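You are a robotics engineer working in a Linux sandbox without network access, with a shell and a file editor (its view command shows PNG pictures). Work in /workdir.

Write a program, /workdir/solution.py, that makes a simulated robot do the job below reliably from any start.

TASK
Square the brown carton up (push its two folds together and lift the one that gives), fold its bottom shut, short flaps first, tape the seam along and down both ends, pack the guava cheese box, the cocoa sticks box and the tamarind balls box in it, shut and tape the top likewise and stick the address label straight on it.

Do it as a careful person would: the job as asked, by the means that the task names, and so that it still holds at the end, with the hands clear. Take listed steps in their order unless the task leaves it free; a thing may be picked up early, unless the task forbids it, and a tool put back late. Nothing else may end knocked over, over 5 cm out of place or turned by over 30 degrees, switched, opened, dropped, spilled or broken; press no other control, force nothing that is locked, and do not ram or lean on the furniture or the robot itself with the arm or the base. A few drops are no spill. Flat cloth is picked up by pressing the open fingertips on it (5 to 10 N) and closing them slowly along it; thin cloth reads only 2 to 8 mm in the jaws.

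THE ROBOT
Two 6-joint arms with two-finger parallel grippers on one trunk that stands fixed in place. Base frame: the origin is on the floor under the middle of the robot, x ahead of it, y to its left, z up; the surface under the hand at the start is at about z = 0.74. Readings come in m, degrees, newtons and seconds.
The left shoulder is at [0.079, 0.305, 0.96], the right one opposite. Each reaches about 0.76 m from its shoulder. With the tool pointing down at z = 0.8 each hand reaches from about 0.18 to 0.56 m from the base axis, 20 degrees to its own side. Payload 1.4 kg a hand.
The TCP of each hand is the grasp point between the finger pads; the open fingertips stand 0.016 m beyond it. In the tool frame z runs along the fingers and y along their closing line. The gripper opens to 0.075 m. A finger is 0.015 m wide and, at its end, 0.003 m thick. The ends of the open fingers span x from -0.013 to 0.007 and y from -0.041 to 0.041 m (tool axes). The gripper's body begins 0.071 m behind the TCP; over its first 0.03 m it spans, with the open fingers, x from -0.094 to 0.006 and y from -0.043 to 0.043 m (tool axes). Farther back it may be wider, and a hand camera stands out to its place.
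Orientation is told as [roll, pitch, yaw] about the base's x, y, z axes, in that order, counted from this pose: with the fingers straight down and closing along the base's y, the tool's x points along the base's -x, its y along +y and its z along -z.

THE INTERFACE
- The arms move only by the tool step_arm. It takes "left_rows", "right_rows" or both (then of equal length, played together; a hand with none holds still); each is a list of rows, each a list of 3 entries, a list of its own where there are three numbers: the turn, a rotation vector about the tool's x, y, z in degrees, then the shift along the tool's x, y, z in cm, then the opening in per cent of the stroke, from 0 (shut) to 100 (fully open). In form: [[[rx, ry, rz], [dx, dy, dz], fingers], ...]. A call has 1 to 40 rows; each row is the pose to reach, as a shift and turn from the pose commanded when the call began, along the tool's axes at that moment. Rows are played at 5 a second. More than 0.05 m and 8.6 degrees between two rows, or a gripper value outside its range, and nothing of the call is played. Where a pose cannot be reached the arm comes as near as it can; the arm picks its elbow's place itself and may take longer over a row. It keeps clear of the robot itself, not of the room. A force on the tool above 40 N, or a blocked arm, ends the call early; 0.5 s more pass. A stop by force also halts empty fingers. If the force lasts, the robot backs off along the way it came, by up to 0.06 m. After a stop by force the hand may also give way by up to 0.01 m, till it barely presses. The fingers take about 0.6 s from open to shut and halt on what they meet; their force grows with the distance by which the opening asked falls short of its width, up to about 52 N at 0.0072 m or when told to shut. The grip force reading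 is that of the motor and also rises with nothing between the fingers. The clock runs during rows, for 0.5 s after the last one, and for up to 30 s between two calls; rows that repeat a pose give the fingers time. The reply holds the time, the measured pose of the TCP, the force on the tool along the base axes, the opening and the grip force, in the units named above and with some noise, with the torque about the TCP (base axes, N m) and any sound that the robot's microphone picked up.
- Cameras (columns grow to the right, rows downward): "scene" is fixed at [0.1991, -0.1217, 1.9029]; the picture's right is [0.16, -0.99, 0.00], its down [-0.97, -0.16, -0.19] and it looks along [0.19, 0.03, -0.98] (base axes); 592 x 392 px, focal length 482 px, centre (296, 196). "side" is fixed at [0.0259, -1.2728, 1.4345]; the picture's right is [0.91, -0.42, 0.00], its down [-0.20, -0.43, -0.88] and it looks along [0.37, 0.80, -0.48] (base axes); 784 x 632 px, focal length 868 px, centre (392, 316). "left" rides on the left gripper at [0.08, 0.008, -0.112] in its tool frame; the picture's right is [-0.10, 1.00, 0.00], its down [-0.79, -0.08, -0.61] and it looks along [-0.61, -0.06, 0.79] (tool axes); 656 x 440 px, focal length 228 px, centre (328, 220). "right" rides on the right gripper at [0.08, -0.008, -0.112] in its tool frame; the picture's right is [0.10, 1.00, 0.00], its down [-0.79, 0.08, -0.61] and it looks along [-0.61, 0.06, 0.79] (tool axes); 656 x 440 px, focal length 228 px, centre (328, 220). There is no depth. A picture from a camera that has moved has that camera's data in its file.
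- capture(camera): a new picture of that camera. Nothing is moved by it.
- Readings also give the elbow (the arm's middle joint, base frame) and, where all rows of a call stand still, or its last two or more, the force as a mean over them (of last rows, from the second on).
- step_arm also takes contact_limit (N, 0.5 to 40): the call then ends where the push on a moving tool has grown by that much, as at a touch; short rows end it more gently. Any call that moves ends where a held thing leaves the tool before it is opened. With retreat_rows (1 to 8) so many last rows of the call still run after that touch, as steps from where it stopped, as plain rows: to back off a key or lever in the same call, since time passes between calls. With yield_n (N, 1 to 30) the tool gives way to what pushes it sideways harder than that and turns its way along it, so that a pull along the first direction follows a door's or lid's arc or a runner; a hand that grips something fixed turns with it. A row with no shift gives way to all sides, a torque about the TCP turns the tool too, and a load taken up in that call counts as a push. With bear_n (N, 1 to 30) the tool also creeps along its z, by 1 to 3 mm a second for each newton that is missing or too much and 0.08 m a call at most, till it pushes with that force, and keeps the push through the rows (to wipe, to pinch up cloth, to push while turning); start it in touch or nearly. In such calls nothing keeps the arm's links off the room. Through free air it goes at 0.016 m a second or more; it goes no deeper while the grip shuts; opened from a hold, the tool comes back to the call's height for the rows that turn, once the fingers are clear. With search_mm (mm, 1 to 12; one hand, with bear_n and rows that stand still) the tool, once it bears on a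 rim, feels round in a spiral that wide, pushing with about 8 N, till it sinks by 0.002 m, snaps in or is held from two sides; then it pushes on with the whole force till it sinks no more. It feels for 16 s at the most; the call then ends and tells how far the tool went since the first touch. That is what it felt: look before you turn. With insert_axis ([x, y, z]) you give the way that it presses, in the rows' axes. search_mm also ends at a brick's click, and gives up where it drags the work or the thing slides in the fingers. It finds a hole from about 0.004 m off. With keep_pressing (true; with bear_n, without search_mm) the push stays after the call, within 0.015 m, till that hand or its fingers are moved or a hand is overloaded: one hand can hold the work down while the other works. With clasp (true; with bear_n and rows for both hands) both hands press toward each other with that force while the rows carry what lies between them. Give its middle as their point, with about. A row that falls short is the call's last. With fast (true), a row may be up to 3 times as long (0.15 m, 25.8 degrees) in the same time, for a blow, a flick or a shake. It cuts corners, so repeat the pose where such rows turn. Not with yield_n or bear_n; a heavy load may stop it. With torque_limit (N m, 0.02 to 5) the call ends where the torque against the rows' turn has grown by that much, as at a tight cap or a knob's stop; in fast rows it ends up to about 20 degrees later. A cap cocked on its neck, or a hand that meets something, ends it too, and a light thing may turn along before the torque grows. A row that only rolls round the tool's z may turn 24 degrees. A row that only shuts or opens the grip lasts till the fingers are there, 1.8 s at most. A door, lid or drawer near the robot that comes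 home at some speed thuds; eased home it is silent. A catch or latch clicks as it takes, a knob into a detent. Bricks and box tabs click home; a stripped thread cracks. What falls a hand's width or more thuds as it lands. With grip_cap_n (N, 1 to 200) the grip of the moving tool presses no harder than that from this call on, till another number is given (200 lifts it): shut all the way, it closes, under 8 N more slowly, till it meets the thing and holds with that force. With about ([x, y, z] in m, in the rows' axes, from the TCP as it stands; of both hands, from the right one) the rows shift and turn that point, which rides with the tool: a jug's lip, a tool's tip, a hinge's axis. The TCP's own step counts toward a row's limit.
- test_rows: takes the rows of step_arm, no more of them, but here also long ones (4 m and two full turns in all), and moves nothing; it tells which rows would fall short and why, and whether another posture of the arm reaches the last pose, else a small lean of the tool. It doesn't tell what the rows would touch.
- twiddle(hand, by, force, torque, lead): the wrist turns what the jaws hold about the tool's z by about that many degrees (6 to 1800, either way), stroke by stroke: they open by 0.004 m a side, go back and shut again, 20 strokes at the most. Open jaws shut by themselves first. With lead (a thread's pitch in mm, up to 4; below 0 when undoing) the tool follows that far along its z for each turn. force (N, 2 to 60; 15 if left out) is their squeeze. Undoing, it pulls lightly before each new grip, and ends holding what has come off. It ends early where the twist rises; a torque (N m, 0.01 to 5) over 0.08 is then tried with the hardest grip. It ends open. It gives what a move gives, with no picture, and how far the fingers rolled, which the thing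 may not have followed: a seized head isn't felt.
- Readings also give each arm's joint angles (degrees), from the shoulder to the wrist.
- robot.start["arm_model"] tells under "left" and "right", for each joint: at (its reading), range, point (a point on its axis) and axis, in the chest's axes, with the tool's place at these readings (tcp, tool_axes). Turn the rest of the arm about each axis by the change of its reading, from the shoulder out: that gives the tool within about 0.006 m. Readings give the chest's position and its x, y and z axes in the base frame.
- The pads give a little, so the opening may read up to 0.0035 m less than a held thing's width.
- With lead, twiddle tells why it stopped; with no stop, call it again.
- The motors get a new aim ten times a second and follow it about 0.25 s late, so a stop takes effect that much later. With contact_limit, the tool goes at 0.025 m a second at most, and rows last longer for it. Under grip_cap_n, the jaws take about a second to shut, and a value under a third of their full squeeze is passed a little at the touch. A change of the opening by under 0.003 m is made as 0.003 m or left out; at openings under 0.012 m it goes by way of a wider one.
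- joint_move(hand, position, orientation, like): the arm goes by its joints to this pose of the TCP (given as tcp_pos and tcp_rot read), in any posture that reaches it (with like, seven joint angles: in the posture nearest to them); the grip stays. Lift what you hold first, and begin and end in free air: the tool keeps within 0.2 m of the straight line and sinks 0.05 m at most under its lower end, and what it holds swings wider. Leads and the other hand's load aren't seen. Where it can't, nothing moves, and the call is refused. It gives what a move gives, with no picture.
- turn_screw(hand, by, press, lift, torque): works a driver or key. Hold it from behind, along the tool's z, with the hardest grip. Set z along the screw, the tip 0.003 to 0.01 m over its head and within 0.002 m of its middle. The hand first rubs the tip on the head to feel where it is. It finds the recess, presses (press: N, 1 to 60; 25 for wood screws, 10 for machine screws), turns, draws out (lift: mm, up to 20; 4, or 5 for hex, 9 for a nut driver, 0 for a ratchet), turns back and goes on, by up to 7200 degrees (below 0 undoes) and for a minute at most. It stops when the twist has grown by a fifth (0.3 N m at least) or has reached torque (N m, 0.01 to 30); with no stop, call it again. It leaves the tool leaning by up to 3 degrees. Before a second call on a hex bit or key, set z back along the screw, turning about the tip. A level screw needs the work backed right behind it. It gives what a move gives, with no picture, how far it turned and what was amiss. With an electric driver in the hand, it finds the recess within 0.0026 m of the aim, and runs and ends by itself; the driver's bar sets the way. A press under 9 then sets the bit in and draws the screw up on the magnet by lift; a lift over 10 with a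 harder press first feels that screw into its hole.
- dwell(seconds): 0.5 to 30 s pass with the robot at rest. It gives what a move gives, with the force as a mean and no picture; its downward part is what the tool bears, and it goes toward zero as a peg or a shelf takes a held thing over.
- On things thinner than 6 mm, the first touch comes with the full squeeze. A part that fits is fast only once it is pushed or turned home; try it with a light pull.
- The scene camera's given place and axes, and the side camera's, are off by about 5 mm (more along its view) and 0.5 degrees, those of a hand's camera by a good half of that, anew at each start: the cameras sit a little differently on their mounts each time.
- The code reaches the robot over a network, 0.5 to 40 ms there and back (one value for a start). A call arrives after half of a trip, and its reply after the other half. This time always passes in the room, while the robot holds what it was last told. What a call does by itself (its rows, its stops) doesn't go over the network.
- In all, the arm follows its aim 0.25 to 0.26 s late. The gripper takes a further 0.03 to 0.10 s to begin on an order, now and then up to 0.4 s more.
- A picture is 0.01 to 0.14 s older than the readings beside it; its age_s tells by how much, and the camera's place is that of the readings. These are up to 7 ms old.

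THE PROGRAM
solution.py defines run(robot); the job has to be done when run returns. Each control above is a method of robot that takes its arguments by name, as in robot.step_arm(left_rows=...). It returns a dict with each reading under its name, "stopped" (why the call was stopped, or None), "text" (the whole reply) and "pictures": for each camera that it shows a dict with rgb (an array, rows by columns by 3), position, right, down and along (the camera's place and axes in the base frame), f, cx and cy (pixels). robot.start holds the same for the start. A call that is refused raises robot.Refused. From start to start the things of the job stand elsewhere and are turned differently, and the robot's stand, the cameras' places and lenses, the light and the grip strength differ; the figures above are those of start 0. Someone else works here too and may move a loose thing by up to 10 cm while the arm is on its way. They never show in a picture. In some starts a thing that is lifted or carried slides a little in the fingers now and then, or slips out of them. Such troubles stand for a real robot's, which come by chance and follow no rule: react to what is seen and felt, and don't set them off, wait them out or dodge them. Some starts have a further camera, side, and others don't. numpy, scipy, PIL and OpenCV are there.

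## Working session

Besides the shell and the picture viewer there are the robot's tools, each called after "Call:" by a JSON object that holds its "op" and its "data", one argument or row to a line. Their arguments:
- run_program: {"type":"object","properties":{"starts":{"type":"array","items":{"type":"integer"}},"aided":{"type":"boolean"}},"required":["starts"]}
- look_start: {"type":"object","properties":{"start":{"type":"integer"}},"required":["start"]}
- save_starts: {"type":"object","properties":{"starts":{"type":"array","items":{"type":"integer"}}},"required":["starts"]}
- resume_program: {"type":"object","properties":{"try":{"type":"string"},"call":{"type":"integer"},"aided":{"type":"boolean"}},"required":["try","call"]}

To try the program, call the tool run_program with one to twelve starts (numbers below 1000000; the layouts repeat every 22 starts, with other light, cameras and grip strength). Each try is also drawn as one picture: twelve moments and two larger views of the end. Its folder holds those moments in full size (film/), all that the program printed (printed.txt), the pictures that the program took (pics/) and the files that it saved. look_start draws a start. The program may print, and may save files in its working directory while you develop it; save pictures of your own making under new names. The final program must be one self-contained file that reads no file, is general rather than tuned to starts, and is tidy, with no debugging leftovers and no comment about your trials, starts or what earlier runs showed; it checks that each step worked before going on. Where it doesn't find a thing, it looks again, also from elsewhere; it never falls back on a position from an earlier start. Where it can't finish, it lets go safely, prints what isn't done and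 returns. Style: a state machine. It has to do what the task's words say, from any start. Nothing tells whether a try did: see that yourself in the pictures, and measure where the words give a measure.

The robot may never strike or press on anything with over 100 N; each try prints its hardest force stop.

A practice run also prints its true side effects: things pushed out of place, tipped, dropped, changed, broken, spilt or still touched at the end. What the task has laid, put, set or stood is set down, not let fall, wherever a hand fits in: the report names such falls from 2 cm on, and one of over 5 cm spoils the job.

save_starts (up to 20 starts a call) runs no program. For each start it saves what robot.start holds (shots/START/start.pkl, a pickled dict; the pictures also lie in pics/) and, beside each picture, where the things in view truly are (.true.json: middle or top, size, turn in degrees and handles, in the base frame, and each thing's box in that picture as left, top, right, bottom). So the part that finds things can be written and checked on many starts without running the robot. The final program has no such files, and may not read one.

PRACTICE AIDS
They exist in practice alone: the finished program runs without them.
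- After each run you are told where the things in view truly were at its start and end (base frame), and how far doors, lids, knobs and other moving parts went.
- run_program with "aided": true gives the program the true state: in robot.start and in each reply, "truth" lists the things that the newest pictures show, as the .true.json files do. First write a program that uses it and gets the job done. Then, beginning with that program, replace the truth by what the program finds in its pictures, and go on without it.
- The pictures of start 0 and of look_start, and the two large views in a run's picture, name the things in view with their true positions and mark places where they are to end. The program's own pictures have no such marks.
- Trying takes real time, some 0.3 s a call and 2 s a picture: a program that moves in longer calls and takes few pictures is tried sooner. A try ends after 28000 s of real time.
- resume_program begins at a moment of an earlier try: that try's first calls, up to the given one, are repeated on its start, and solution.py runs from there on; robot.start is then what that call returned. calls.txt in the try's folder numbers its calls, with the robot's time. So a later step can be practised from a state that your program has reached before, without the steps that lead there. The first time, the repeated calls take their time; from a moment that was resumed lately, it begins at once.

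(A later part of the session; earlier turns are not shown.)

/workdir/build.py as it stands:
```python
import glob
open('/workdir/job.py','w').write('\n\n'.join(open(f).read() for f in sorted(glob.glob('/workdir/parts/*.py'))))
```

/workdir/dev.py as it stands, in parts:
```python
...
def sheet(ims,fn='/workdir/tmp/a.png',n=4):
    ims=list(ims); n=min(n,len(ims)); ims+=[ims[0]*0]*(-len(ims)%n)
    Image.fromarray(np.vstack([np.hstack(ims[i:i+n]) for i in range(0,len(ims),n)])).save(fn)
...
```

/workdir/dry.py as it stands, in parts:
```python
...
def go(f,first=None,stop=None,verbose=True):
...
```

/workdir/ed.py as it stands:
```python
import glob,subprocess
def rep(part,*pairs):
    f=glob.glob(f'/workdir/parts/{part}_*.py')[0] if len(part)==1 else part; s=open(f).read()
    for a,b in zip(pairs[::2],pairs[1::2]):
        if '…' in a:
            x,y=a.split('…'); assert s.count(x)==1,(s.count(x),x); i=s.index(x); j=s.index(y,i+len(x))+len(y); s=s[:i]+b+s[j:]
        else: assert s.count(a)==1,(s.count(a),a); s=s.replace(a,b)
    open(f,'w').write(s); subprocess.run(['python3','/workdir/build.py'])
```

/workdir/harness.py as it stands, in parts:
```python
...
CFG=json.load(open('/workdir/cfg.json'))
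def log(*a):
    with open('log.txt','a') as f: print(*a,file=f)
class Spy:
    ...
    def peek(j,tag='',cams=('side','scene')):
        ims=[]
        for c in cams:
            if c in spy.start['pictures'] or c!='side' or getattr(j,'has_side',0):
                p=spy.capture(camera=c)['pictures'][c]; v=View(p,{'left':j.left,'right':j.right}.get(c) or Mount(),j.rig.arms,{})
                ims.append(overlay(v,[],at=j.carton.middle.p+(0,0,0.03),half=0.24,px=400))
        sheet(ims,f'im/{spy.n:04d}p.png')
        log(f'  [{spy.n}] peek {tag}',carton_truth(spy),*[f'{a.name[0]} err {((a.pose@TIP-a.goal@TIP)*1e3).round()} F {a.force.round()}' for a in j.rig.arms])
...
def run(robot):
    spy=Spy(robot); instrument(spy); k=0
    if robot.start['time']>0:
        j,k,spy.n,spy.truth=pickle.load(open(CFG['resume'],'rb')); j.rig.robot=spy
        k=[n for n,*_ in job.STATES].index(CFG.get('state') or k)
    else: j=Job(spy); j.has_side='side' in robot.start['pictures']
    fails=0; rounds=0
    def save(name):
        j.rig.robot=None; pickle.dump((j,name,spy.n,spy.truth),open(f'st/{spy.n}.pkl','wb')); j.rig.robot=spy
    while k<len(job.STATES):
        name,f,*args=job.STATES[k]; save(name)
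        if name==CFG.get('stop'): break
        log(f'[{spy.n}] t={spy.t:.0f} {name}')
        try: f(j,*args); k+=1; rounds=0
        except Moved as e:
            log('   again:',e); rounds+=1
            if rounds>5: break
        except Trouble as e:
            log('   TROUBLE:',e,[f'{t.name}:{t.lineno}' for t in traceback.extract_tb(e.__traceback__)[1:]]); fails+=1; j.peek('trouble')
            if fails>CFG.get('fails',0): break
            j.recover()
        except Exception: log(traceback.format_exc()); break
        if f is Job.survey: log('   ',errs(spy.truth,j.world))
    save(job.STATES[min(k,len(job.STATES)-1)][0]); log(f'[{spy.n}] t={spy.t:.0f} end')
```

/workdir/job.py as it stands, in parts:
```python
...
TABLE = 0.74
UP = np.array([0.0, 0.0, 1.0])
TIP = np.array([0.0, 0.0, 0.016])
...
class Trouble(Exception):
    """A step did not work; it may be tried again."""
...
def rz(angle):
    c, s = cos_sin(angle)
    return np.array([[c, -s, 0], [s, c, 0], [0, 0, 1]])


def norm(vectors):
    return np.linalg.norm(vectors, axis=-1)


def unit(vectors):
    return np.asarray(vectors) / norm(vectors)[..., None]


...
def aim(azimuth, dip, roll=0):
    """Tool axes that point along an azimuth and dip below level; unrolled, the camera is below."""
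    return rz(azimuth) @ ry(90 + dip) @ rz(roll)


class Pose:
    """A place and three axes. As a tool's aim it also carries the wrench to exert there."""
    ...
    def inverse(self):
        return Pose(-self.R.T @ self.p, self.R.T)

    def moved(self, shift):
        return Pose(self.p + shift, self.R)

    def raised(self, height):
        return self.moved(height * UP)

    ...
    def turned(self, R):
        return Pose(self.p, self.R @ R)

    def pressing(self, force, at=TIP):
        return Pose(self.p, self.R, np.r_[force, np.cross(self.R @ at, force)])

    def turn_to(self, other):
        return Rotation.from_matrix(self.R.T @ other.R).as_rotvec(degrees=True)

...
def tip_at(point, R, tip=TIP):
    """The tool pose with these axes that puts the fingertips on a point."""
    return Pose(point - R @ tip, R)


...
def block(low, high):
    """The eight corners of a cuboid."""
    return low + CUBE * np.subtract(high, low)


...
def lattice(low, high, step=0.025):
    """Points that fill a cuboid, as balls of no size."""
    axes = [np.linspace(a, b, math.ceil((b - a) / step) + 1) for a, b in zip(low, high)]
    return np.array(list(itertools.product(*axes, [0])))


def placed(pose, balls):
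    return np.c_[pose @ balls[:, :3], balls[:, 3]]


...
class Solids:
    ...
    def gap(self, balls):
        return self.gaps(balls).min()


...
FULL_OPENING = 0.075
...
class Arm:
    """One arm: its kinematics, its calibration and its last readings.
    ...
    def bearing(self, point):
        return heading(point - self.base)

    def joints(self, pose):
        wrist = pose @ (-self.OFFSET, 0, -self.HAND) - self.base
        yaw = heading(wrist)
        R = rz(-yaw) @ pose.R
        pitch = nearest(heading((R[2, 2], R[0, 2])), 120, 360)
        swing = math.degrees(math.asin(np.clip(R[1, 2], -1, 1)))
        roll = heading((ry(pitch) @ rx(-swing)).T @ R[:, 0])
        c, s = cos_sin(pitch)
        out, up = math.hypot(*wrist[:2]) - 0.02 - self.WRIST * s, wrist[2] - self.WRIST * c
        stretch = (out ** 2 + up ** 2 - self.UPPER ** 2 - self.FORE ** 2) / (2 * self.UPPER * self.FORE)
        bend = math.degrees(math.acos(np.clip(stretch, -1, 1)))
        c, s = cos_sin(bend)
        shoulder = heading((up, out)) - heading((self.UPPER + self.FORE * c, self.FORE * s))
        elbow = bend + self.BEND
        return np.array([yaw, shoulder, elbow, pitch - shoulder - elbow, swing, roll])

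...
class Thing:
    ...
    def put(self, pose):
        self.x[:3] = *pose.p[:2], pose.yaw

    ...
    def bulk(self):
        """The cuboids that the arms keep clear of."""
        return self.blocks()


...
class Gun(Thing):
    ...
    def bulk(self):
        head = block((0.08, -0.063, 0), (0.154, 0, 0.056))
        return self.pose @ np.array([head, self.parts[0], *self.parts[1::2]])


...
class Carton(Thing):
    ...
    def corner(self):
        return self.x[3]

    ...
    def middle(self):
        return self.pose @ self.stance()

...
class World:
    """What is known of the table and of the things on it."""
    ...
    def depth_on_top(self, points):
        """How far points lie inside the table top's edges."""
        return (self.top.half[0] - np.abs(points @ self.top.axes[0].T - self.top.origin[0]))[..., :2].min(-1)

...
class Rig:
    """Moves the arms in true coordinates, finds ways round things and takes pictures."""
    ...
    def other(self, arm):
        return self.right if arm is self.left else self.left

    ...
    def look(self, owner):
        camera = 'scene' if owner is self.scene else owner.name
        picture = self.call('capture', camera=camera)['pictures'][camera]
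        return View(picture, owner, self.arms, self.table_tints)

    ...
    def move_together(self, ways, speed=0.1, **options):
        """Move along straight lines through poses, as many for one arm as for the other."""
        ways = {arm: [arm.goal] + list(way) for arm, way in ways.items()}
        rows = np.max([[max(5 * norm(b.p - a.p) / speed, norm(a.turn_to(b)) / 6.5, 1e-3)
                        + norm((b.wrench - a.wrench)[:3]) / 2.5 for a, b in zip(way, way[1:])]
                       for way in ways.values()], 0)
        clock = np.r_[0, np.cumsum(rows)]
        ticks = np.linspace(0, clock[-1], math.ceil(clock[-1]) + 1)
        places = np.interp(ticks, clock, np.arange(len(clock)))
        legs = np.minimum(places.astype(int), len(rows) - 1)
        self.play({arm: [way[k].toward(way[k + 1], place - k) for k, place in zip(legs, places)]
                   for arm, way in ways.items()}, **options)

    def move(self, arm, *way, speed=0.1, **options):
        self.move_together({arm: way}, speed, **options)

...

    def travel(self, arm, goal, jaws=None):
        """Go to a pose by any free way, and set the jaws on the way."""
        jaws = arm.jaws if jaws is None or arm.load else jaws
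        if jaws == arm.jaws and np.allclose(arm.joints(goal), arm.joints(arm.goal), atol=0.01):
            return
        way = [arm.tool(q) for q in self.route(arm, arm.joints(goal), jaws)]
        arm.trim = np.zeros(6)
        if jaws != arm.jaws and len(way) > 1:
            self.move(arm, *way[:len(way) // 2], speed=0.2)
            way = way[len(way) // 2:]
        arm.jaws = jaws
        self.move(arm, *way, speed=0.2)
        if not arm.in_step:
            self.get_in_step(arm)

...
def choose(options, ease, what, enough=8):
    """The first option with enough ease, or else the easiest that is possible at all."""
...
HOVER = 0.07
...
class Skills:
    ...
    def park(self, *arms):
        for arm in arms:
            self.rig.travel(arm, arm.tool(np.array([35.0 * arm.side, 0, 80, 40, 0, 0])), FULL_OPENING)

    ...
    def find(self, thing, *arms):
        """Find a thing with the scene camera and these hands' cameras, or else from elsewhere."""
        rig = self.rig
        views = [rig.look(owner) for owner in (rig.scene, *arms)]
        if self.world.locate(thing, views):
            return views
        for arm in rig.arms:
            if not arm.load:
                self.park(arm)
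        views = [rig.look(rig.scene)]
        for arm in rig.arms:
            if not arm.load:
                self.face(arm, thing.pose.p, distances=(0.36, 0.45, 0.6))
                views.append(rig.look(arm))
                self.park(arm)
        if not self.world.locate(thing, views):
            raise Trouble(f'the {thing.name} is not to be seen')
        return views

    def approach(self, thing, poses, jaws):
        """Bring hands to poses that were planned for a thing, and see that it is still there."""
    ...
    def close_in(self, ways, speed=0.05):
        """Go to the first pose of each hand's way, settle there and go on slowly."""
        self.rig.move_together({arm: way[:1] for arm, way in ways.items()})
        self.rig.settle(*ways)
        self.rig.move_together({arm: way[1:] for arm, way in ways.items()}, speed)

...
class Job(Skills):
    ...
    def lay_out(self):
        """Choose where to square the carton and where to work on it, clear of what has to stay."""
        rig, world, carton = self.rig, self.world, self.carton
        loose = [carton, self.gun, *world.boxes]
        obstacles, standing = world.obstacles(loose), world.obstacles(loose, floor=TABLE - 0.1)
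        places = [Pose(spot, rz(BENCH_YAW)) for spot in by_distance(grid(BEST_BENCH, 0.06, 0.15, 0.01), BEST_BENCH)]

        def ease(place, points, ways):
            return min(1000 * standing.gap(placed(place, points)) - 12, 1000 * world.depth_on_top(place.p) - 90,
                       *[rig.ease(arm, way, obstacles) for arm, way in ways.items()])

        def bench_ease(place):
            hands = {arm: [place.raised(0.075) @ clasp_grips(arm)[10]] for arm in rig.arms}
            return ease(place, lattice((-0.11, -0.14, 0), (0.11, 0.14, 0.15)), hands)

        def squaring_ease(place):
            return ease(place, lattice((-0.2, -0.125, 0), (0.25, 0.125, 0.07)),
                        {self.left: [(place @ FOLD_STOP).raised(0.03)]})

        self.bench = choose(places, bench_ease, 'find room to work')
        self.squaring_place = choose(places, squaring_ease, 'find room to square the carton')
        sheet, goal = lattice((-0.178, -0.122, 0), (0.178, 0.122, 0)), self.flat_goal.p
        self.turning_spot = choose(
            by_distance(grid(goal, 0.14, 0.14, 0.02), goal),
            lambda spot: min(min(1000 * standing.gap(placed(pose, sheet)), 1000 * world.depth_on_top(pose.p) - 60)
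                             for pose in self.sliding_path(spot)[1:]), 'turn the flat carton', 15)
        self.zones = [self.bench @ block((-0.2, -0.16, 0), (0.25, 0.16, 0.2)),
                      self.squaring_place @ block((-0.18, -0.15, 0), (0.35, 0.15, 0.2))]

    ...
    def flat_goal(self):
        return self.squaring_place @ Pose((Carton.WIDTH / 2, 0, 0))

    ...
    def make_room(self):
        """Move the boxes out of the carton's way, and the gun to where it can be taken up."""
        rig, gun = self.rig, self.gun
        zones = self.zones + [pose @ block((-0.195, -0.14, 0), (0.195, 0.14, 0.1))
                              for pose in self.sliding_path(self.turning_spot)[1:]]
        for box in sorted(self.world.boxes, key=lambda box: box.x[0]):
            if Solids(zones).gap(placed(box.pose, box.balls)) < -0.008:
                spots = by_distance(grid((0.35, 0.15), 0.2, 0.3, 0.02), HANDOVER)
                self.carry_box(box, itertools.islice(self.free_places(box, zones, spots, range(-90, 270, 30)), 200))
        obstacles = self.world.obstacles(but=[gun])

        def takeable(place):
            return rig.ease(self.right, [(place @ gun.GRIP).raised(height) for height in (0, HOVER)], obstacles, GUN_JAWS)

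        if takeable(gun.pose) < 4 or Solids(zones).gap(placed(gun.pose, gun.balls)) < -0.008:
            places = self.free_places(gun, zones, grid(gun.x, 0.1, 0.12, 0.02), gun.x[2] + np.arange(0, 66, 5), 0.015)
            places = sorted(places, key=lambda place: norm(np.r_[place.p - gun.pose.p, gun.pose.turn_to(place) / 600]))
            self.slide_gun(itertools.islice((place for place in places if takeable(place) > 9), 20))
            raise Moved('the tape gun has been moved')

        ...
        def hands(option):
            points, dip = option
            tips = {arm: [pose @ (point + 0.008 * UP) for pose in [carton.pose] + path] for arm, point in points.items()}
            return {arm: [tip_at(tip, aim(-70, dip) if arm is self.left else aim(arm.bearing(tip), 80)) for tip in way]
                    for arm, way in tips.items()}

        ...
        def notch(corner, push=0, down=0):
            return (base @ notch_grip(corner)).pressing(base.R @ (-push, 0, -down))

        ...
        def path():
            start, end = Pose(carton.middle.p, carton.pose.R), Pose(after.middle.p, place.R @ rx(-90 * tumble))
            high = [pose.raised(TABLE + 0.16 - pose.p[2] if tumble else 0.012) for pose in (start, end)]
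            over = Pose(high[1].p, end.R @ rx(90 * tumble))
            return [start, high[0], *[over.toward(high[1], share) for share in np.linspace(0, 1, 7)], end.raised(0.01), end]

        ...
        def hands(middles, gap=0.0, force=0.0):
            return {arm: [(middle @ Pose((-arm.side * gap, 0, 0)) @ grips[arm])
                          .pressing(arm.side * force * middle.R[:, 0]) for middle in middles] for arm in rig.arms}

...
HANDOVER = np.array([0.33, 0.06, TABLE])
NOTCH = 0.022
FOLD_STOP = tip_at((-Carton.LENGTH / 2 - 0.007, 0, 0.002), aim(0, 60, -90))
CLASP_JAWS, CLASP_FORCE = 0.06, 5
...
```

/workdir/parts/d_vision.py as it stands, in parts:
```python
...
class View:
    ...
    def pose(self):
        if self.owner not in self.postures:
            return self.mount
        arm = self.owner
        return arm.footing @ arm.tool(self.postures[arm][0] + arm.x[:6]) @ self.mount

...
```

```bash
cd /workdir && sed -n 20,108p rig.py | cut -c1-220; sed -n 122,160p rig.py | cut -c1-220
```

```text
    def __init__(s,robot,resume=None):
        s.robot=robot; s.n=0; s.meas={};s.force={};s.open={};s.gf={};s.torque={};s.truth={};s.t=0
        s.read(robot.start); s.bias={h:np.zeros(6) for h in HANDS}; s.push={h:np.zeros(6) for h in HANDS}; s.load={h:None for h in HANDS}
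        if resume:
            d=pickle.load(open(f'/workdir/runs/{resume[0]}/st/{resume[1]}.pkl','rb'))
            s.__dict__.update(d)
        else:
            s.cmd=dict(s.meas); s.grip={h:100 for h in HANDS}; s.mem={}
        if not hasattr(s,'sent'): s.sent=dict(s.cmd)
        os.makedirs('st',exist_ok=True); os.makedirs('im',exist_ok=True)
    def read(s,r):
        for h in HANDS:
            if h+'_tcp_pos' in r:
                s.meas[h]=Pose(r[h+'_tcp_pos'],rpy2R(r[h+'_tcp_rot']))
                s.force[h]=np.array(r.get(h+'_mean force',r[h+'_contact_force']))
                s.open[h]=r[h+'_opening']; s.gf[h]=r[h+'_grasp_force']; s.torque[h]=r[h+'_torque']
        if 'truth' in r:
            new={t['name'].replace('brown carton ',''):t for t in r['truth']}
            if 'brown carton' not in new and 'front top flap' in new and 'front bottom flap' in new:
                c=(np.array(new['front top flap']['pivot'])+new['front bottom flap']['pivot'])/2; a=new['front top flap']['axis']
                new['brown carton']={'centre':c.round(4).tolist(),'yaw':round(float(np.degrees(np.arctan2(a[1],a[0]))),1),'tilt':None}
            for k,t in list(s.truth.items()):
                if k not in new and 'now' not in t: new[k]=dict(t,old=True)
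            s.truth=new
        s.t=r.get('time',s.t)
    def call(s,name,**kw):
        r=getattr(s.robot,name)(**kw); s.n+=1; s.read(r); s.last=r
        extra=[l for l in r['text'].split('\n') if not l.startswith(('time','left_','right_','chest','taken','stops so')) and 'joints allow' not in l and 'as much as was asked' not in l]
        if extra: log('   !',s.n,[e[:150] for e in extra])
        return r
    def save(s):
        pickle.dump({k:v for k,v in s.__dict__.items() if k not in('robot','last')},open(f'st/{s.n}.pkl','wb'))
    def play(s,paths,**kw):
        n=max(len(v) for v in paths.values())
        for i in range(0,n,40):
            args={}; last={}
            for h,v in paths.items():
                c=s.sent[h]; rows=[]
                for P,g,W in v[i:i+40]:
                    low=(P@hand_points(h,g*0.00075))[:,2]
                    if low.min()<TZ-0.02 or low[8:].min()<TZ-0.012: raise RuntimeError(f'table {h} {P} {low.argmin()} {low.min()}')
                    if s.load[h] is not None: W=W+wrench([0,0,s.load[h][0]],P.R@s.load[h][1])
                    if s.bias[h].any() or W.any(): q=ik(h,P.p,P.R); P=fk(h,q+s.bias[h]+flex(h,q,W))
                    last[h]=P
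                    rows.append([np.degrees(Rot.from_matrix(c.R.T@P.R).as_rotvec()).tolist(),(100*c.R.T@(P.p-c.p)).tolist(),float(g)])
                args[h+'_rows']=rows
            r=s.call('step_arm',**args,**kw)
            if not r['stopped'] and 'out of reach' in r['text']: r['stopped']='reach'
            for h,v in paths.items():
                s.cmd[h],s.grip[h],s.push[h]=v[i:i+40][-1]
                s.sent[h]=last[h]
                if r['stopped']: s.sent[h]=s.cmd[h]=s.meas[h]
            s.save()
            if r['stopped']:
                if 'contact_limit' in kw or 'left the tool' in r['stopped']: return r['stopped']
                raise RuntimeError(r['stopped'][:100])
    def go(s,left=None,right=None,gl=None,gr=None,v=0.15,w=35,hold=0,fl=None,fr=None,ramp=False,**kw):
        F={h:s.push[h] if f is None else np.array(f,float) for h,f in zip(HANDS,(fl,fr))}
        way={h:(x if isinstance(x,list) else [x]) for h,x in (('left',left),('right',right)) if x is not None}
        g={'left':gl,'right':gr}
        k=max([len(x) for x in way.values()] or [1])
        for h in HANDS:
            if (g[h] is not None or F[h] is not s.push[h]) and h not in way: way[h]=[s.cmd[h]]
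        for h in way: way[h]=way[h]+[way[h][-1]]*(k-len(way[h]))
        dur=[]
        for i in range(k):
            d=1e-6
            for h in way:
                a=way[h][i-1] if i else s.cmd[h]; b=way[h][i]
                d=max(d,np.linalg.norm(b.p-a.p)/v*5,angle(a.R,b.R)/w*5,0 if i else np.linalg.norm((F[h]-s.push[h])[:3])/1.5)
            dur.append(d)
        T=np.r_[0,np.cumsum(dur)]; n=int(np.ceil(T[-1]))
        paths={h:[] for h in way}
        for t in np.arange(1,n+1)/n*T[-1]:
            i=min(np.searchsorted(T,t)-1,k-1); f=min(1,(t-T[i])/dur[i])
            for h in way:
                a=way[h][i-1] if i else s.cmd[h]
                paths[h].append((blend(a,way[h][i],f),s.grip[h] if g[h] is None else (g[h]+ramp*(s.grip[h]-g[h])*(1-t/T[-1])),F[h]+(s.push[h]-F[h])*(0 if i else 1-f)))
        for h in paths: paths[h]+=[paths[h][-1]]*hold
        return s.play(paths,**kw)
    def jmove(s,h,P):
        r=s.call('joint_move',hand=h,position=P.p.tolist(),orientation=R2rpy(P.R).tolist())
        s.sent[h]=s.cmd[h]=s.meas[h] if r['stopped'] else P
        s.save()
    def qerr(s,h): return ik(h,s.meas[h].p,s.meas[h].R)-ik(h,s.cmd[h].p,s.cmd[h].R)
    def settle(s,h,n=2):
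        for i in range(n):
            s.bias[h]=s.bias[h]-s.qerr(h); s.go(**{h:s.cmd[h]})
    def wait(s,t): s.call('dwell',seconds=t); s.save()
TZ=0.74
def tip(p,R,off=(0,0,0.016)): return Pose(np.asarray(p,float)-R@np.asarray(off,float),R)
def boxpose(g):
    c=g.truth['brown carton']; return Pose([c['centre'][0],c['centre'][1],TZ],rz(c['yaw']))
def down(yaw): return rz(yaw)@R0
def near(a,ref,period=180): return (a-ref+period/2)%period-period/2+ref
def shift_box(g,h,name,xy,yaw):
    t=g.truth[name]; c=np.array(t['centre']); b=np.degrees(np.arctan2(*(c-base(h))[1::-1]))
    R=down(near(t['yaw'],b)); k='gl' if h=='left' else 'gr'
    g.go(**{h:[Pose(c+[0,0,0.1],R),Pose(c+[0,0,0.006],R)],k:100})
    g.go(**{k:0},hold=5,grip_cap_n=12)
    d=np.r_[xy,c[2]]
    if g.go(**{h:[Pose(c+[0,0,0.06],R),Pose(d+[0,0,0.06],down(yaw)),Pose(d+[0,0,0.006],down(yaw))]}):
        return shift_box(g,h,name,xy,yaw)
    g.go(**{k:100},hold=2,grip_cap_n=200)
    g.go(**{h:Pose(d+[0,0,0.1],down(yaw))})
def drag(g,h,xy,yaw):
    B=boxpose(g); y0=g.truth['brown carton']['yaw']; c=B@[0.07,0,0.012]
    a=near(y0,np.degrees(np.arctan2(*(c-base(h))[1::-1]))-(yaw-y0)/2,90)
    g.go(**{h:[tip(c+[0,0,0.05],down(a)),tip(c+[0,0,-0.003],down(a))]})
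    g.go(**{h:tip([*xy,c[2]-0.003],down(a+yaw-y0))},v=0.05,w=15)
    g.go(**{h:g.cmd[h].moved([0,0,0.08])})

def hand_points(h,o):
    P=[(x,s*(o/2+t),0.016) for x in(0.007,-0.008) for s in(1,-1) for t in(0,0.003)]
    P+=[(x,s*(o/2+0.025),-0.046) for x in(0.007,-0.094) for s in(1,-1)]
    P+=[(x,s*0.043,z) for x in(0.006,-0.094) for s in(1,-1) for z in(-0.068,-0.1)]
    c=0.008 if h=='left' else -0.008
    P+=[(0.088+a,c+b,-0.122+d) for a,d in((0.017,0),(-0.017,0),(0,0.017),(0,-0.017)) for b in(-0.013,0.013)]
    return np.array(P)
def best(h,p,Rs): return max(Rs,key=lambda r:margin(h,p,r))
def probe(g,h,P,off,lift=0.004):
    g.go(**{h:P.moved([0,0,0.02])},v=0.08)
    for i in range(6):
        g.go(**{h:P.moved([0,0,-0.014])},v=0.025,contact_limit=8)
        z=g.meas[h].p[2]; f=g.force[h][2]
        g.go(**{h:Pose([*P.p[:2],z-0.004],P.R)},v=0.02)
        log('  probe',round(z-P.p[2],4),round(g.meas[h].p[2]-P.p[2],4),f,g.force[h][2])
        if z-g.meas[h].p[2]<0.002: break
```

```bash
cd /workdir && grep -n "def flex" -A6 *.py | cut -c1-200; for d in runs/0[0-4]*; do if [ -f $d/log.txt ]; then l=$(grep -m2 "wall \[2\|wall \[1\.\|wall \[None, 2" $d/log.txt | cut -c1-90 | tr '\n' '|'); [ -n "$l" ] && echo "$d $l"; fi; done | head -20
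```

```text
rig.py:179:def flex(h,q,W): return np.degrees(jac(h,q).T@W/K)
rig.py-180-def cs(a): return np.cos(np.radians(a)),np.sin(np.radians(a))
rig.py-181-def boxfull(g):
rig.py-182-    T=g.truth; a=np.array(T['front top flap']['pivot']); b=np.array(T['front bottom flap']['pivot'])
rig.py-183-    x=unit(T['front top flap']['axis']); y=-unit(T['left wall' if 'left wall' in T else 'back wall']['axis'])
rig.py-184-    return Pose((a+b)/2,frame(np.cross(x,y),x=x))
rig.py-185-def rim(g,end):
runs/010_start16 [2] t=4.7  box [0.497, -0.1835, 0.742] -172.0 None wall [2.0, 2.0, 178.0] bot LRFB [0.0, -|[3] t=5.7  box [0.497, -0.1835, 0.742] -172.0 None wall [2.0, 2.0, 178.0] bot LRFB [0.0, -|
runs/011_start16 [26] t=31.1 deeper box [0.4915, -0.1925, 0.7455] 178.3 None wall [2.0, 2.0, 178.0] bot LRF|
runs/012_start16 [26] t=31.1 deeper box [0.4905, -0.1945, 0.746] 177.1 None wall [2.0, 2.0, 178.0] bot LRFB|
runs/014_start21 [0] t=0.0  box [0.459, -0.255, 0.742] -124.0 0 wall [2.0, 2.0, 178.0] bot LRFB [0.0, -0.0,|
runs/015_start4 [0] t=0.0  box [0.5405, -0.1435, 0.742] -153.9 None wall [2.0, 2.0, 178.0] bot LRFB [0.0, |
runs/016_start4 [0] t=0.0  box [0.5405, -0.1435, 0.742] -153.9 None wall [2.0, 2.0, 178.0] bot LRFB [0.0, |
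runs/017_start4 [0] t=0.0  box [0.5405, -0.1435, 0.742] -153.9 None wall [2.0, 2.0, 178.0] bot LRFB [0.0, |[10] t=16.7  box [0.5505, -0.156, 0.742] -155.2 None wall [2.0, 2.0, 178.0] bot LRFB [0.0,|
runs/018_start4 [25] t=27.0 pinch box [0.563, -0.166, 0.789] -157.0 21 wall [None, 2.0, 178.0] bot LRFB [-|
runs/021_start2 [0] t=0.0  box [0.399, -0.11, 0.742] -3.0 0 wall [2.0, None, 178.0] bot LRFB [0.0, None, 0|[12] t=14.6  box [0.4, -0.1, 0.742] -3.0 0 wall [2.0, None, 178.0] bot LRFB [0.0, -0.0, -0|
runs/022_start2 [30] t=31.9 at 20 box [0.438, -0.16, 0.822] -52.0 34 wall [28.7, None, 151.3] bot LRFB [0.|
runs/025_start2 [73] t=137.7 at 90 box [0.316, -0.224, 0.861] -17.0 90 wall [27.6, 27.6, 152.4] bot LRFB [|
runs/027_start2 [73] t=144.7 at 90 box [0.277, -0.124, 0.861] -26.0 90 wall [27.3, 27.3, 152.7] bot LRFB [|
```

```bash
cd /workdir && grep -n "^K=" *.py; python3 - <<'E'
from ed import rep
rep('h','''        """Slide the flat carton to where it is…self.find(carton, *ways)
''','''        """Slide and turn the flat carton, stroke by stroke, to where it is to be squared."""
        for _ in range(16):
            turn = self.carton.pose.turn_to(self.flat_goal)[2]
            spot, tolerance = (self.turning_spot, 0.04) if abs(turn) > 6 else (self.flat_goal.p, 0.012)
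            if norm(self.carton.pose.p - spot) > tolerance:
                self.drag(spot)
            elif abs(turn) > 6:
                self.nudge(turn)
            else:
                return
        raise Trouble('the flat carton does not come to its place')

    def drag(self, spot):
        """Drag the flat carton under two fingertips to a spot."""
        rig, carton, arm = self.rig, self.carton, self.right
        obstacles = self.world.obstacles(but=[carton])

        def way(shift):
            return [arm.upright(place + (shift, 0, 0.009)) for place in (carton.pose.p, spot)]

        shift = choose((0, -0.03, -0.06, -0.09), lambda shift: rig.ease(arm, way(shift), obstacles), 'drag the carton')
        self.park(self.left)
        self.approach(carton, {arm: way(shift)[0].raised(HOVER)}, FULL_OPENING)
        first, last = way(shift)
        self.close_in({arm: [first.raised(0.015), first]}, 0.03)
        rig.shove(arm, last, 4)
        rig.move(arm, last, last.raised(HOVER))
        carton.x[:2] = spot[:2]
        self.find(carton, arm)

    def nudge(self, turn):
        """Turn the flat carton by a part of an angle, pushing at its edge next to a corner."""
        rig, carton, arm = self.rig, self.carton, self.right
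        obstacles, standing = (self.world.obstacles([carton], floor) for floor in (TABLE - 0.01, TABLE - 0.1))

        def stroke(point, inward, angle):
            pivot = Pose(np.cross(UP, inward) * 0.11 ** 2 / np.cross(point, inward)[2])
            places = [carton.pose @ pivot.turned(rz(share * angle)) @ pivot.inverse() for share in np.linspace(0, 1, 5)]
            tips = [places[0] @ (point - 0.028 * inward)] + [place @ (point - 0.002 * inward) for place in places]
            return places, [arm.upright(tip + 0.002 * UP) for tip in tips]

        def ease(option):
            places, way = stroke(*option)
            return min(rig.ease(arm, way + [way[0].raised(HOVER), way[-1].raised(HOVER)], obstacles, 0),
                       1000 * self.world.depth_on_top(places[-1].p) - 50,
                       *[1000 * standing.gap(placed(place, FLAT_SHEET)) for place in places[1:]])

        sense = np.sign(turn)
        pushes = [(end * np.array(point), end * np.array(inward)) for end in (1, -1) for point, inward in
                  (((0.145, -0.122 * sense, 0), (0, sense, 0)), ((0.177, 0.095 * sense, 0), (-1, 0, 0)))]
        pushes.sort(key=lambda push: norm(stroke(*push, 20 * sense)[0][-1].p - self.turning_spot))
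        option = choose([(*push, sense * min(abs(turn), most)) for most in (35, 20, 10) for push in pushes],
                        ease, 'turn the flat carton', 12)
        self.park(self.left)
        self.approach(carton, {arm: stroke(*option)[1][0].raised(HOVER)}, 0)
        places, way = stroke(*option)
        self.close_in({arm: [way[0].raised(0.012)] + way})
        rig.move(arm, way[-1].raised(HOVER))
        carton.put(places[-1])
        self.find(carton, arm)
''','''        sheet, goal = lattice((-0.178, -0.122, 0), (0.178, 0.122, 0)), self.flat_goal.p
''','''        goal = self.flat_goal.p
''','placed(pose, sheet)','placed(pose, FLAT_SHEET)','NOTCH = 0.022\n','FLAT_SHEET = lattice((-0.178, -0.122, 0), (0.178, 0.122, 0))\nNOTCH = 0.022\n',
"'turn the flat carton', 15)","'turn the flat carton', 25)",
'block((-0.195, -0.14, 0), (0.195, 0.14, 0.1))','block((-0.21, -0.155, 0), (0.21, 0.155, 0.1))',
'''        self.approach(carton, {arm: way[0] for…self.find(carton, *rig.arms)
''','''        self.approach(carton, {arm: hand(arm, path()[0].raised(0.02), 0.04) for arm in rig.arms}, CLASP_JAWS)
        middles = path()
        self.close_in({arm: [hand(arm, middles[0], gap) for gap in (0.012, 0)] for arm in rig.arms})
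        rig.move_together({arm: [hand(arm, middle, 0, CLASP_FORCE) for middle in middles] for arm in rig.arms}, 0.06)
        carton.x, carton.lying = after.x, after.lying
        self.peek('clasped')
        rig.move_together({arm: [hand(arm, middles[-1], gap) for gap in (0, 0.04)] for arm in rig.arms}, 0.05)
        self.find(carton, *rig.arms)
''','''        def hands(middles…for arm in rig.arms}
''','''        def hand(arm, middle, gap, force=0):
            inward = arm.side * middle.R[:, 0]
            return (middle.moved(-gap * inward) @ grips[arm]).pressing(force * inward)
''','''            rig.move_together({left: [stop.pressing…0.04)
''','''            for part in (stages[:1], stages[1:3], stages[3:6], stages[6:]):
                rig.move_together({left: [stop.pressing(push * outward - 2 * UP) for _, push, _ in part],
                                   right: [notch(*stage) for stage in part]}, 0.04)
                self.peek(part[-1])
''','        rig.look(rig.scene)\n','        self.peek(bend)\n')
rep('b','''    def joints(self''','''    def upright(self, point):
        """The fingertips on a point and the tool straight above them, its camera clear of the robot."""
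        roll = np.interp(norm((point - self.base)[:2]), (0.2, 0.3), (-80, 0))
        return tip_at(point, aim(self.bearing(point), 92, roll))

    def joints(self''')
rep('f','''    def travel(''','''    def shove(self, arm, goal, load):
        """Slide what the fingertips bear on to a goal, pushing harder for as long as they fall short."""
        force = load * (0.4 * unit(goal.p - arm.goal.p) - UP)
        self.move(arm, arm.goal.pressing(force), goal.pressing(force), speed=0.06)
        for _ in range(3):
            short = (goal @ TIP - arm.pose @ TIP) * (1, 1, 0)
            log('   shove', (1e3 * short).round(), force)
            if norm(short) > 0.005:
                force = force + np.clip(130 * short, -3, 3)
                self.move(arm, goal.pressing(force))

    def travel(''','/ 2.5 for a, b','/ 1.2 for a, b')
E
python3 dry.py lay/*.pkl 'lay out the work'
```

```text
rig.py:172:K=np.array([80,80,80,10.5,10.5,10.5])
lay/0.pkl bench [ 0.405 -0.13 ] sq [ 0.395 -0.11 ] 164s 90 calls
lay/12.pkl bench [ 0.425 -0.13 ] sq [ 0.425 -0.11 ] 106s 65 calls   TROUBLE slide the flat carton into reach: there is no way to turn the flat carton [('slide_carton', 1318), ('nudge', 1362)]
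lay/14.pkl bench [ 0.425 -0.18 ] sq [ 0.365 -0.25 ] 75s 45 calls   TROUBLE slide the flat carton into reach: there is no way to turn the flat carton [('slide_carton', 1318), ('nudge', 1362)]
lay/6.pkl bench [ 0.425 -0.11 ] sq [ 0.425 -0.14 ] 166s 90 calls
```

```bash
cd /workdir && cat >> dev.py <<'E'
def plan_map(j,S=420):
    w=j.world; im=np.full((int(S*0.85),int(S*1.3),3),255,np.uint8)
    uv=lambda p:np.c_[(0.5-p[:,1])*S,(0.85-p[:,0])*S].astype(np.int32)
    def d(B,c):
        for b in B: cv2.polylines(im,[cv2.convexHull(uv(np.asarray(b)))],True,c,1)
    t=w.top; d([(block(-t.half[0],t.half[0])+t.origin[0])@t.axes[0]],(0,160,0)); d([w.leaflet],(0,0,0)); d(j.zones or [],(200,200,255)); d([block((-0.2,-0.42,0.84),(0.15,0.42,0.89))],(120,120,120))
    for th,c in zip(w.things+[w.label],((150,90,30),(255,0,0),(60,60,60),(255,100,160),(255,140,0),(0,160,0),(0,0,255))):
        if th.on_table: d(th.bulk(),c)
    return im
E
cat > tmp/d1.py <<'E'
import sys; sys.path.insert(0,'/workdir')
import dry; from dev import *
ch=job.choose
def choose(options,ease,what,enough=8):
    options=list(options)
    try: return ch(options,ease,what,enough)
    except Trouble:
        print([round(ease(o)) for o in options[:40]]); raise
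job.choose=choose
sheet([plan_map(dry.go(f'lay/{n}.pkl','lay out the work',os.environ.get('STOP'),False)) for n in sys.argv[1:]],n=3)
E
python3 tmp/d1.py 12 14 6
```

```text
[-15, -6, -11, -11, -15, -6, -2, -11, -15, -6, -2, -11]
lay/12.pkl bench [ 0.425 -0.13 ] sq [ 0.425 -0.11 ] 106s 65 calls   TROUBLE slide the flat carton into reach: there is no way to turn the flat carton [('slide_carton', 1318), ('nudge', 1362), ('choose', 6)]
[-12, -12, -35, -4, -12, -12, -35, -6, -12, -12, -35, -1]
lay/14.pkl bench [ 0.425 -0.18 ] sq [ 0.365 -0.25 ] 75s 45 calls   TROUBLE slide the flat carton into reach: there is no way to turn the flat carton [('slide_carton', 1318), ('nudge', 1362), ('choose', 6)]
lay/6.pkl bench [ 0.425 -0.11 ] sq [ 0.425 -0.14 ] 166s 90 calls
```

View /workdir/tmp/a.png

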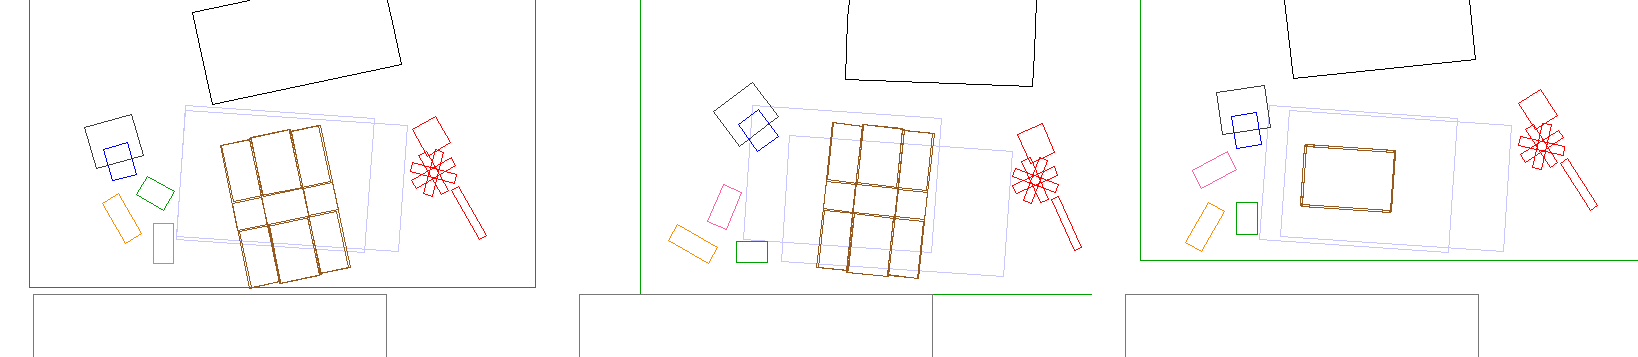

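```bash
cd /workdir && python3 - <<'E'
from dev import *
R=Arm('right'); w=World(); w.leaflet=w.leaflet+(1,0,0); O=w.obstacles(floor=0.73)
class r: room=Rig.room
for rad in np.arange(0.16,0.6,0.04):
    p=R.base*(1,1,0)+rz(20)@(rad,0,0.742)
    print(round(rad,2),[[round(Rig.ease(r(),R,[P,P.raised(0.07)],O,0)) for P in(tip_at(p,aim(20,d,ro)) for d in(65,75,85,92,105))] for ro in(0,-80)])
E
```

```text
0.16 [[-3, -34, -39, -28, -5], [-9, -17, -4, 6, 27]]
0.2 [[-12, -34, -17, -1, 31], [-1, 9, 19, 26, 32]]
0.24 [[-9, 1, 21, 35, 30], [7, 17, 28, 35, 31]]
0.28 [[23, 34, 35, 35, 25], [16, 27, 35, 35, 27]]
0.32 [[33, 35, 35, 35, 19], [26, 33, 35, 35, 23]]
0.36 [[34, 35, 35, 32, 12], [30, 33, 35, 35, 17]]
0.4 [[34, 35, 35, 25, 1], [30, 33, 35, 30, 9]]
0.44 [[34, 35, 29, 16, -12], [30, 33, 35, 24, -4]]
0.48 [[34, 35, 19, -2, -12], [30, 33, 29, 14, -12]]
0.52 [[34, 25, -12, -12, -12], [30, 33, 17, -12, -12]]
0.56 [[29, -12, -12, -12, -12], [30, 22, -12, -12, -12]]
```

```bash
cd /workdir && python3 - <<'E'
from ed import rep
rep('b','''        """The fingertips on a point and…92, roll))
''','''        """The fingertips on a point of the table, and the tool as upright as the reach allows."""
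        dip = np.interp(norm((point - self.base)[:2]), (0.16, 0.26, 0.43, 0.56), (112, 92, 92, 67))
        return tip_at(point, aim(self.bearing(point), dip))
''')
rep('h','''        rig, carton, arm = self.rig, self.carton, self.right
        obstacles, standing''','''        rig, carton = self.rig, self.carton
        obstacles, standing''','def stroke(point, inward, angle)','def stroke(arm, point, inward, angle)',
'rig.ease(arm, way + [way[0]','rig.ease(option[0], way + [way[0]',
'''[(end * np.array(point), end * np.array(inward)) for end in (1, -1) for point, inward in
                  (''','''[(arm, end * np.array(point), end * np.array(inward)) for arm in rig.arms[::-1] for end in (1, -1)
                  for point, inward in (''','''        self.park(self.left)
        self.approach(carton, {arm: stroke''','''        arm = option[0]
        self.park(rig.other(arm))
        self.approach(carton, {arm: stroke''')
E
python3 dry.py lay/*.pkl 'lay out the work'
```

```text
lay/0.pkl bench [ 0.405 -0.13 ] sq [ 0.395 -0.11 ] 145s 77 calls
lay/12.pkl bench [ 0.425 -0.13 ] sq [ 0.425 -0.11 ] 184s 101 calls   TROUBLE stand it on its top: there is no way to clasp the carton [('stand_up', 1437), ('clasp', 1419)]
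lay/14.pkl bench [ 0.425 -0.18 ] sq [ 0.365 -0.25 ] 192s 99 calls   ('square:1402', 'right slack') 0.3   ('approach:1099', 'right slack') 0.3
lay/6.pkl bench [ 0.425 -0.11 ] sq [ 0.425 -0.14 ] 165s 90 calls
```

Call:
{"op": "resume_program", "data": {
  "try": "062_start0",
  "call": 95,
  "aided": true
}}

```text
start 0: the program ran to its end; ended at 203 s after 47 calls; force stops 1, the hardest at 42 N; side effects: parcel right is still touched; parcel back is still touched; parcel left is still touched; picture: runs/064_start0/film.png
truly, at the start (base frame, m): brown carton middle [0.417, -0.239, 0.742], turned -63.0 degrees; guava cheese box middle [0.467, -0.025, 0.756], turned -93.0 degrees; brown carton inside top [0.377, -0.259, 0.813], turned -63.0 degrees; cocoa sticks box middle [0.634, -0.162, 0.758], turned -8.0 degrees; tamarind balls box middle [0.324, -0.055, 0.759], turned 12.0 degrees; address label middle [0.603, 0.012, 0.815], turned -104.0 degrees; brown carton left bottom flap middle [0.327, -0.245, 0.748], turned to 0.0 degrees (shut 90.0, open 0.0); brown carton front bottom flap middle [0.34, -0.278, 0.742], turned to 0.0 degrees (shut 90.0, open 0.0); brown carton left wall middle [0.401, -0.207, 0.748], turned to 2.0 degrees (shut 90.0, open 0.0); brown carton back bottom flap middle [0.405, -0.403, 0.751], turned to 0.0 degrees (shut 90.0, open 0.0); brown carton right bottom flap middle [0.424, -0.432, 0.744], turned to -0.0 degrees (shut 90.0, open 0.0); brown carton back wall middle [0.481, -0.363, 0.751], turned to 178.0 degrees (shut 90.0, open 0.0); brown carton left top flap middle [0.474, -0.17, 0.748], turned to 0.0 degrees (shut 90.0, open 0.0); brown carton front top flap middle [0.493, -0.199, 0.742], turned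 to 0.0 degrees (shut 90.0, open 0.0); brown carton back top flap middle [0.558, -0.323, 0.751], turned to 0.0 degrees (shut 90.0, open 0.0); brown carton right top flap middle [0.571, -0.356, 0.744], turned to -0.0 degrees (shut 90.0, open 0.0)
truly, at the end (base frame, m): brown carton middle [0.38, -0.1, 0.775], turned -90.0 degrees; guava cheese box middle [0.432, 0.126, 0.756], turned -60.0 degrees; brown carton inside top [0.333, -0.079, 0.842], turned -90.0 degrees; cocoa sticks box middle [0.634, -0.162, 0.758], turned -8.0 degrees; tamarind balls box middle [0.332, 0.106, 0.759], turned -31.0 degrees; address label middle [0.603, 0.012, 0.815], turned -104.0 degrees; brown carton right wall middle [0.381, -0.266, 0.83], turned to 2.0 degrees (shut 90.0, open 0.0); brown carton left wall middle [0.38, -0.064, 0.771], turned to 2.0 degrees (shut 90.0, open 0.0); brown carton back wall middle [0.381, -0.23, 0.826], turned to 178.0 degrees (shut 90.0, open 0.0); brown carton right bottom flap middle [0.299, -0.267, 0.827], turned to -0.0 degrees (shut 90.0, open 0.0); brown carton left top flap middle [0.462, -0.063, 0.773], turned to 0.2 degrees (shut 90.0, open 0.0); brown carton right top flap middle [0.464, -0.264, 0.833], turned to -0.0 degrees (shut 90.0, open 0.0); brown carton left bottom flap middle [0.297, -0.066, 0.768], turned to -0.8 degrees (shut 90.0, open 0.0); brown carton back bottom flap middle [0.295, -0.232, 0.823], turned to 0.0 degrees (shut 90.0, open 0.0); brown carton back top flap middle [0.467, -0.229, 0.829], turned to 0.0 degrees (shut 90.0, open 0.0); brown carton front top flap middle [0.466, -0.098, 0.778], turned to 0.0 degrees (shut 90.0, open 0.0)
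truly, parts that move: brown carton left bottom flap turns from 90 (shut) to 0 (open) degrees: 0 at the start, -0.8 to 0 on the way, -0.8 at the end; brown carton front bottom flap turns from 90 (shut) to 0 (open) degrees: 0 at the start, 0 to 0.1 on the way, 0.1 at the end; brown carton left wall turns from 90 (shut) to 0 (open) degrees: 2 at the start, 2 to 2 on the way, 2 at the end; brown carton back bottom flap turns from 90 (shut) to 0 (open) degrees: 0 at the start, 0 to 0 on the way, 0 at the end; brown carton right bottom flap turns from 90 (shut) to 0 (open) degrees: -0 at the start, -0 to -0 on the way, -0 at the end; brown carton back wall turns from 90 (shut) to 0 (open) degrees: 178 at the start, 178 to 178 on the way, 178 at the end; brown carton left top flap turns from 90 (shut) to 0 (open) degrees: 0 at the start, 0 to 0.4 on the way, 0.2 at the end; brown carton front top flap turns from 90 (shut) to 0 (open) degrees: 0 at the start, 0 to 0 on the way, 0 at the end
```

```bash
cd /workdir; ./G; ./M 064_0:p
```

```text
== runs/064_start0
[95] t=139 slide the flat carton into reach
  [100] brown  0.99 [ 0.383 -0.161] -68 2 0 0 0 0 0 0 0 0 | mid [ 0.384 -0.164  0.746] yaw -68.0 wall 2 botLFRB 0 0 nan 0 top 0 0 -0 0
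  [106] brown  0.99 [ 0.389 -0.206] -92 2 0 0 0 0 0 0 0 0 | mid [ 0.39  -0.208  0.746] yaw -93.0 wall 2 botLFRB 0 0 nan nan top 0 -0 -0 0
  [111] brown  0.80 [ 0.391 -0.205] -92 2 0 0 0 0 0 0 0 0 | mid [ 0.39  -0.208  0.746] yaw -93.0 wall 2 botLFRB 0 0 -0 0 top nan -0 -0 0
   shove [ 6.  4. -0.] [-0.057  1.599 -4.   ]
   shove [ 6.  4. -0.] [ 0.742  2.102 -4.   ]
   shove [ 5.  1. -0.] [ 1.501  2.589 -4.   ]
  [120] brown  0.79 [ 0.386 -0.182] -90 2 0 0 0 0 0 0 0 0 | mid [ 0.385 -0.186  0.746] yaw -91.0 wall 2 botLFRB 0 0 nan 0 top 0 0 -0 0
[120] t=176 square the carton up
  [127] brown  0.99 [ 0.385 -0.183] -90 2 0 0 0 0 0 0 0 0 | mid [ 0.385 -0.185  0.746] yaw -91.0 wall 2 botLFRB 0 0 -0 0 top 0 nan -0 0
  [133] peek (0, 10, 0) mid [ 0.383 -0.184  0.748] yaw -91.0 wall 2 botLFRB 0 nan -0 0 top 0 0 -0 0 l err [-3. -6.  1.] F [-4. 20.  5.] r err [-2.  5. -4.] F [  1. -21.   5.]
  [136] peek (20, 10, 0) mid [ 0.384 -0.182  0.764] yaw -91.0 wall 2 botLFRB 0 nan -0 0 top 0 0 -0 0 l err [-3. -5.  1.] F [-2. 20.  5.] r err [ -1.  -1. -13.] F [  2. -20.  -1.]
  [139] peek (65, 6, 3) mid [ 0.385 -0.167  0.798] yaw -90.0 wall 2 botLFRB 0 nan -0 0 top 0 0 -0 0 l err [-3.  3. -2.] F [-1. 15.  9.] r err [  3. -41. -28.] F [  0. -32.   9.]
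   [140] stopped in row 5 (right hand): the force on the tool passed its limit at 42 N (the readings are from after the stop); the commanded pose is now the measured one
   TROUBLE: a move was stopped: stopped in row 5 (right hand): the force on the tool passed its limit at 42 N (the readings are from after the stop); the commanded pose is now the measured o
  [142] peek trouble mid [ 0.381 -0.165  0.8  ] yaw -90.0 wall 2 botLFRB -1 nan -0 0 top 0 0 -0 0 l err [ 0. -2.  1.] F [1. 3. 3.] r err [-0.  2.  0.] F [-4. -3.  2.]
[142] t=203 end
```

View /workdir/tmp/a.png

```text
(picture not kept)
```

```bash
cd /workdir && python3 - <<'E'
from ed import rep
rep('harness.py','''    fails=0; rounds=0
''','''    fails=0; rounds=0
''','''    while k<len(job.STATES):
''','''    if CFG.get('exp'):
        import exp
        try: exp.run(j,log,save)
        except Exception: log(traceback.format_exc()[-600:])
        return save('survey the table')
    while k<len(job.STATES):
''')
rep('R',"'stop':a[3]}","'stop':a[3],'exp':'$EXP'}")
E
cat > exp.py <<'E'
from dev import *
def run(j,log,save):
    rig,c,L,R=j.rig,j.carton,j.left,j.right
    for dl,dr in((70,70),(78,64),(64,78),(88,72),(74,52)):
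        def P():
            b=c.base; return b@tip_at((-0.109,0,0.002),aim(0,dl,-90)),b@tip_at((0.249,0,0.002),aim(180,dr,90)),b.R[:,0]
        l,r,o=P(); rig.travel(L,l.raised(0.06),0); rig.travel(R,r.raised(0.06),0); j.find(c,L,R); l,r,o=P()
        j.close_in({L:[l.moved(0.012*(UP-o)),l.moved(-0.012*o),l],R:[r.moved(0.012*(UP+o)),r.moved(0.012*o),r]},0.03)
        for f,h in((7,0),(13,0.004),(13,0.02),(13,0.045)):
            d=unit(o*0.35+UP*h)
            rig.move_together({L:[l.pressing(f*d)],R:[r.raised(h).pressing(-f*d+0.5*UP)]},0.03); j.peek((dl,dr,f,h),('side',))
        rig.move_together({L:[l.pressing(3*o),l,l.moved(-0.01*o),l.moved(0.06*UP-0.01*o)],R:[r.pressing(-3*o),r,r.moved(0.015*o),r.moved(0.06*UP+0.015*o)]},0.04)
E
EXP=1 ./R 064_start0 120; head -3 runs/064_start0/calls.txt; tail -2 runs/064_start0/calls.txt
```

```text
/workdir/runs/064_start0/st/120.pkl
1 3.3 s step_arm
2 4.0 s joint_move
3 7.2 s step_arm
141 202.6 s capture
142 202.9 s captureTraceback (most recent call last):
  File "<stdin>", line 12, in <module>
  File "/workdir/ed.py", line 3, in rep
    f=glob.glob(f'/workdir/parts/{part}_*.py')[0] if len(part)==1 else part; s=open(f).read()
      ~~~~~~~~~~~~~~~~~~~~~~~~~~~~~~~~~~~~~~~~^^^
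IndexError: list index out of range
```

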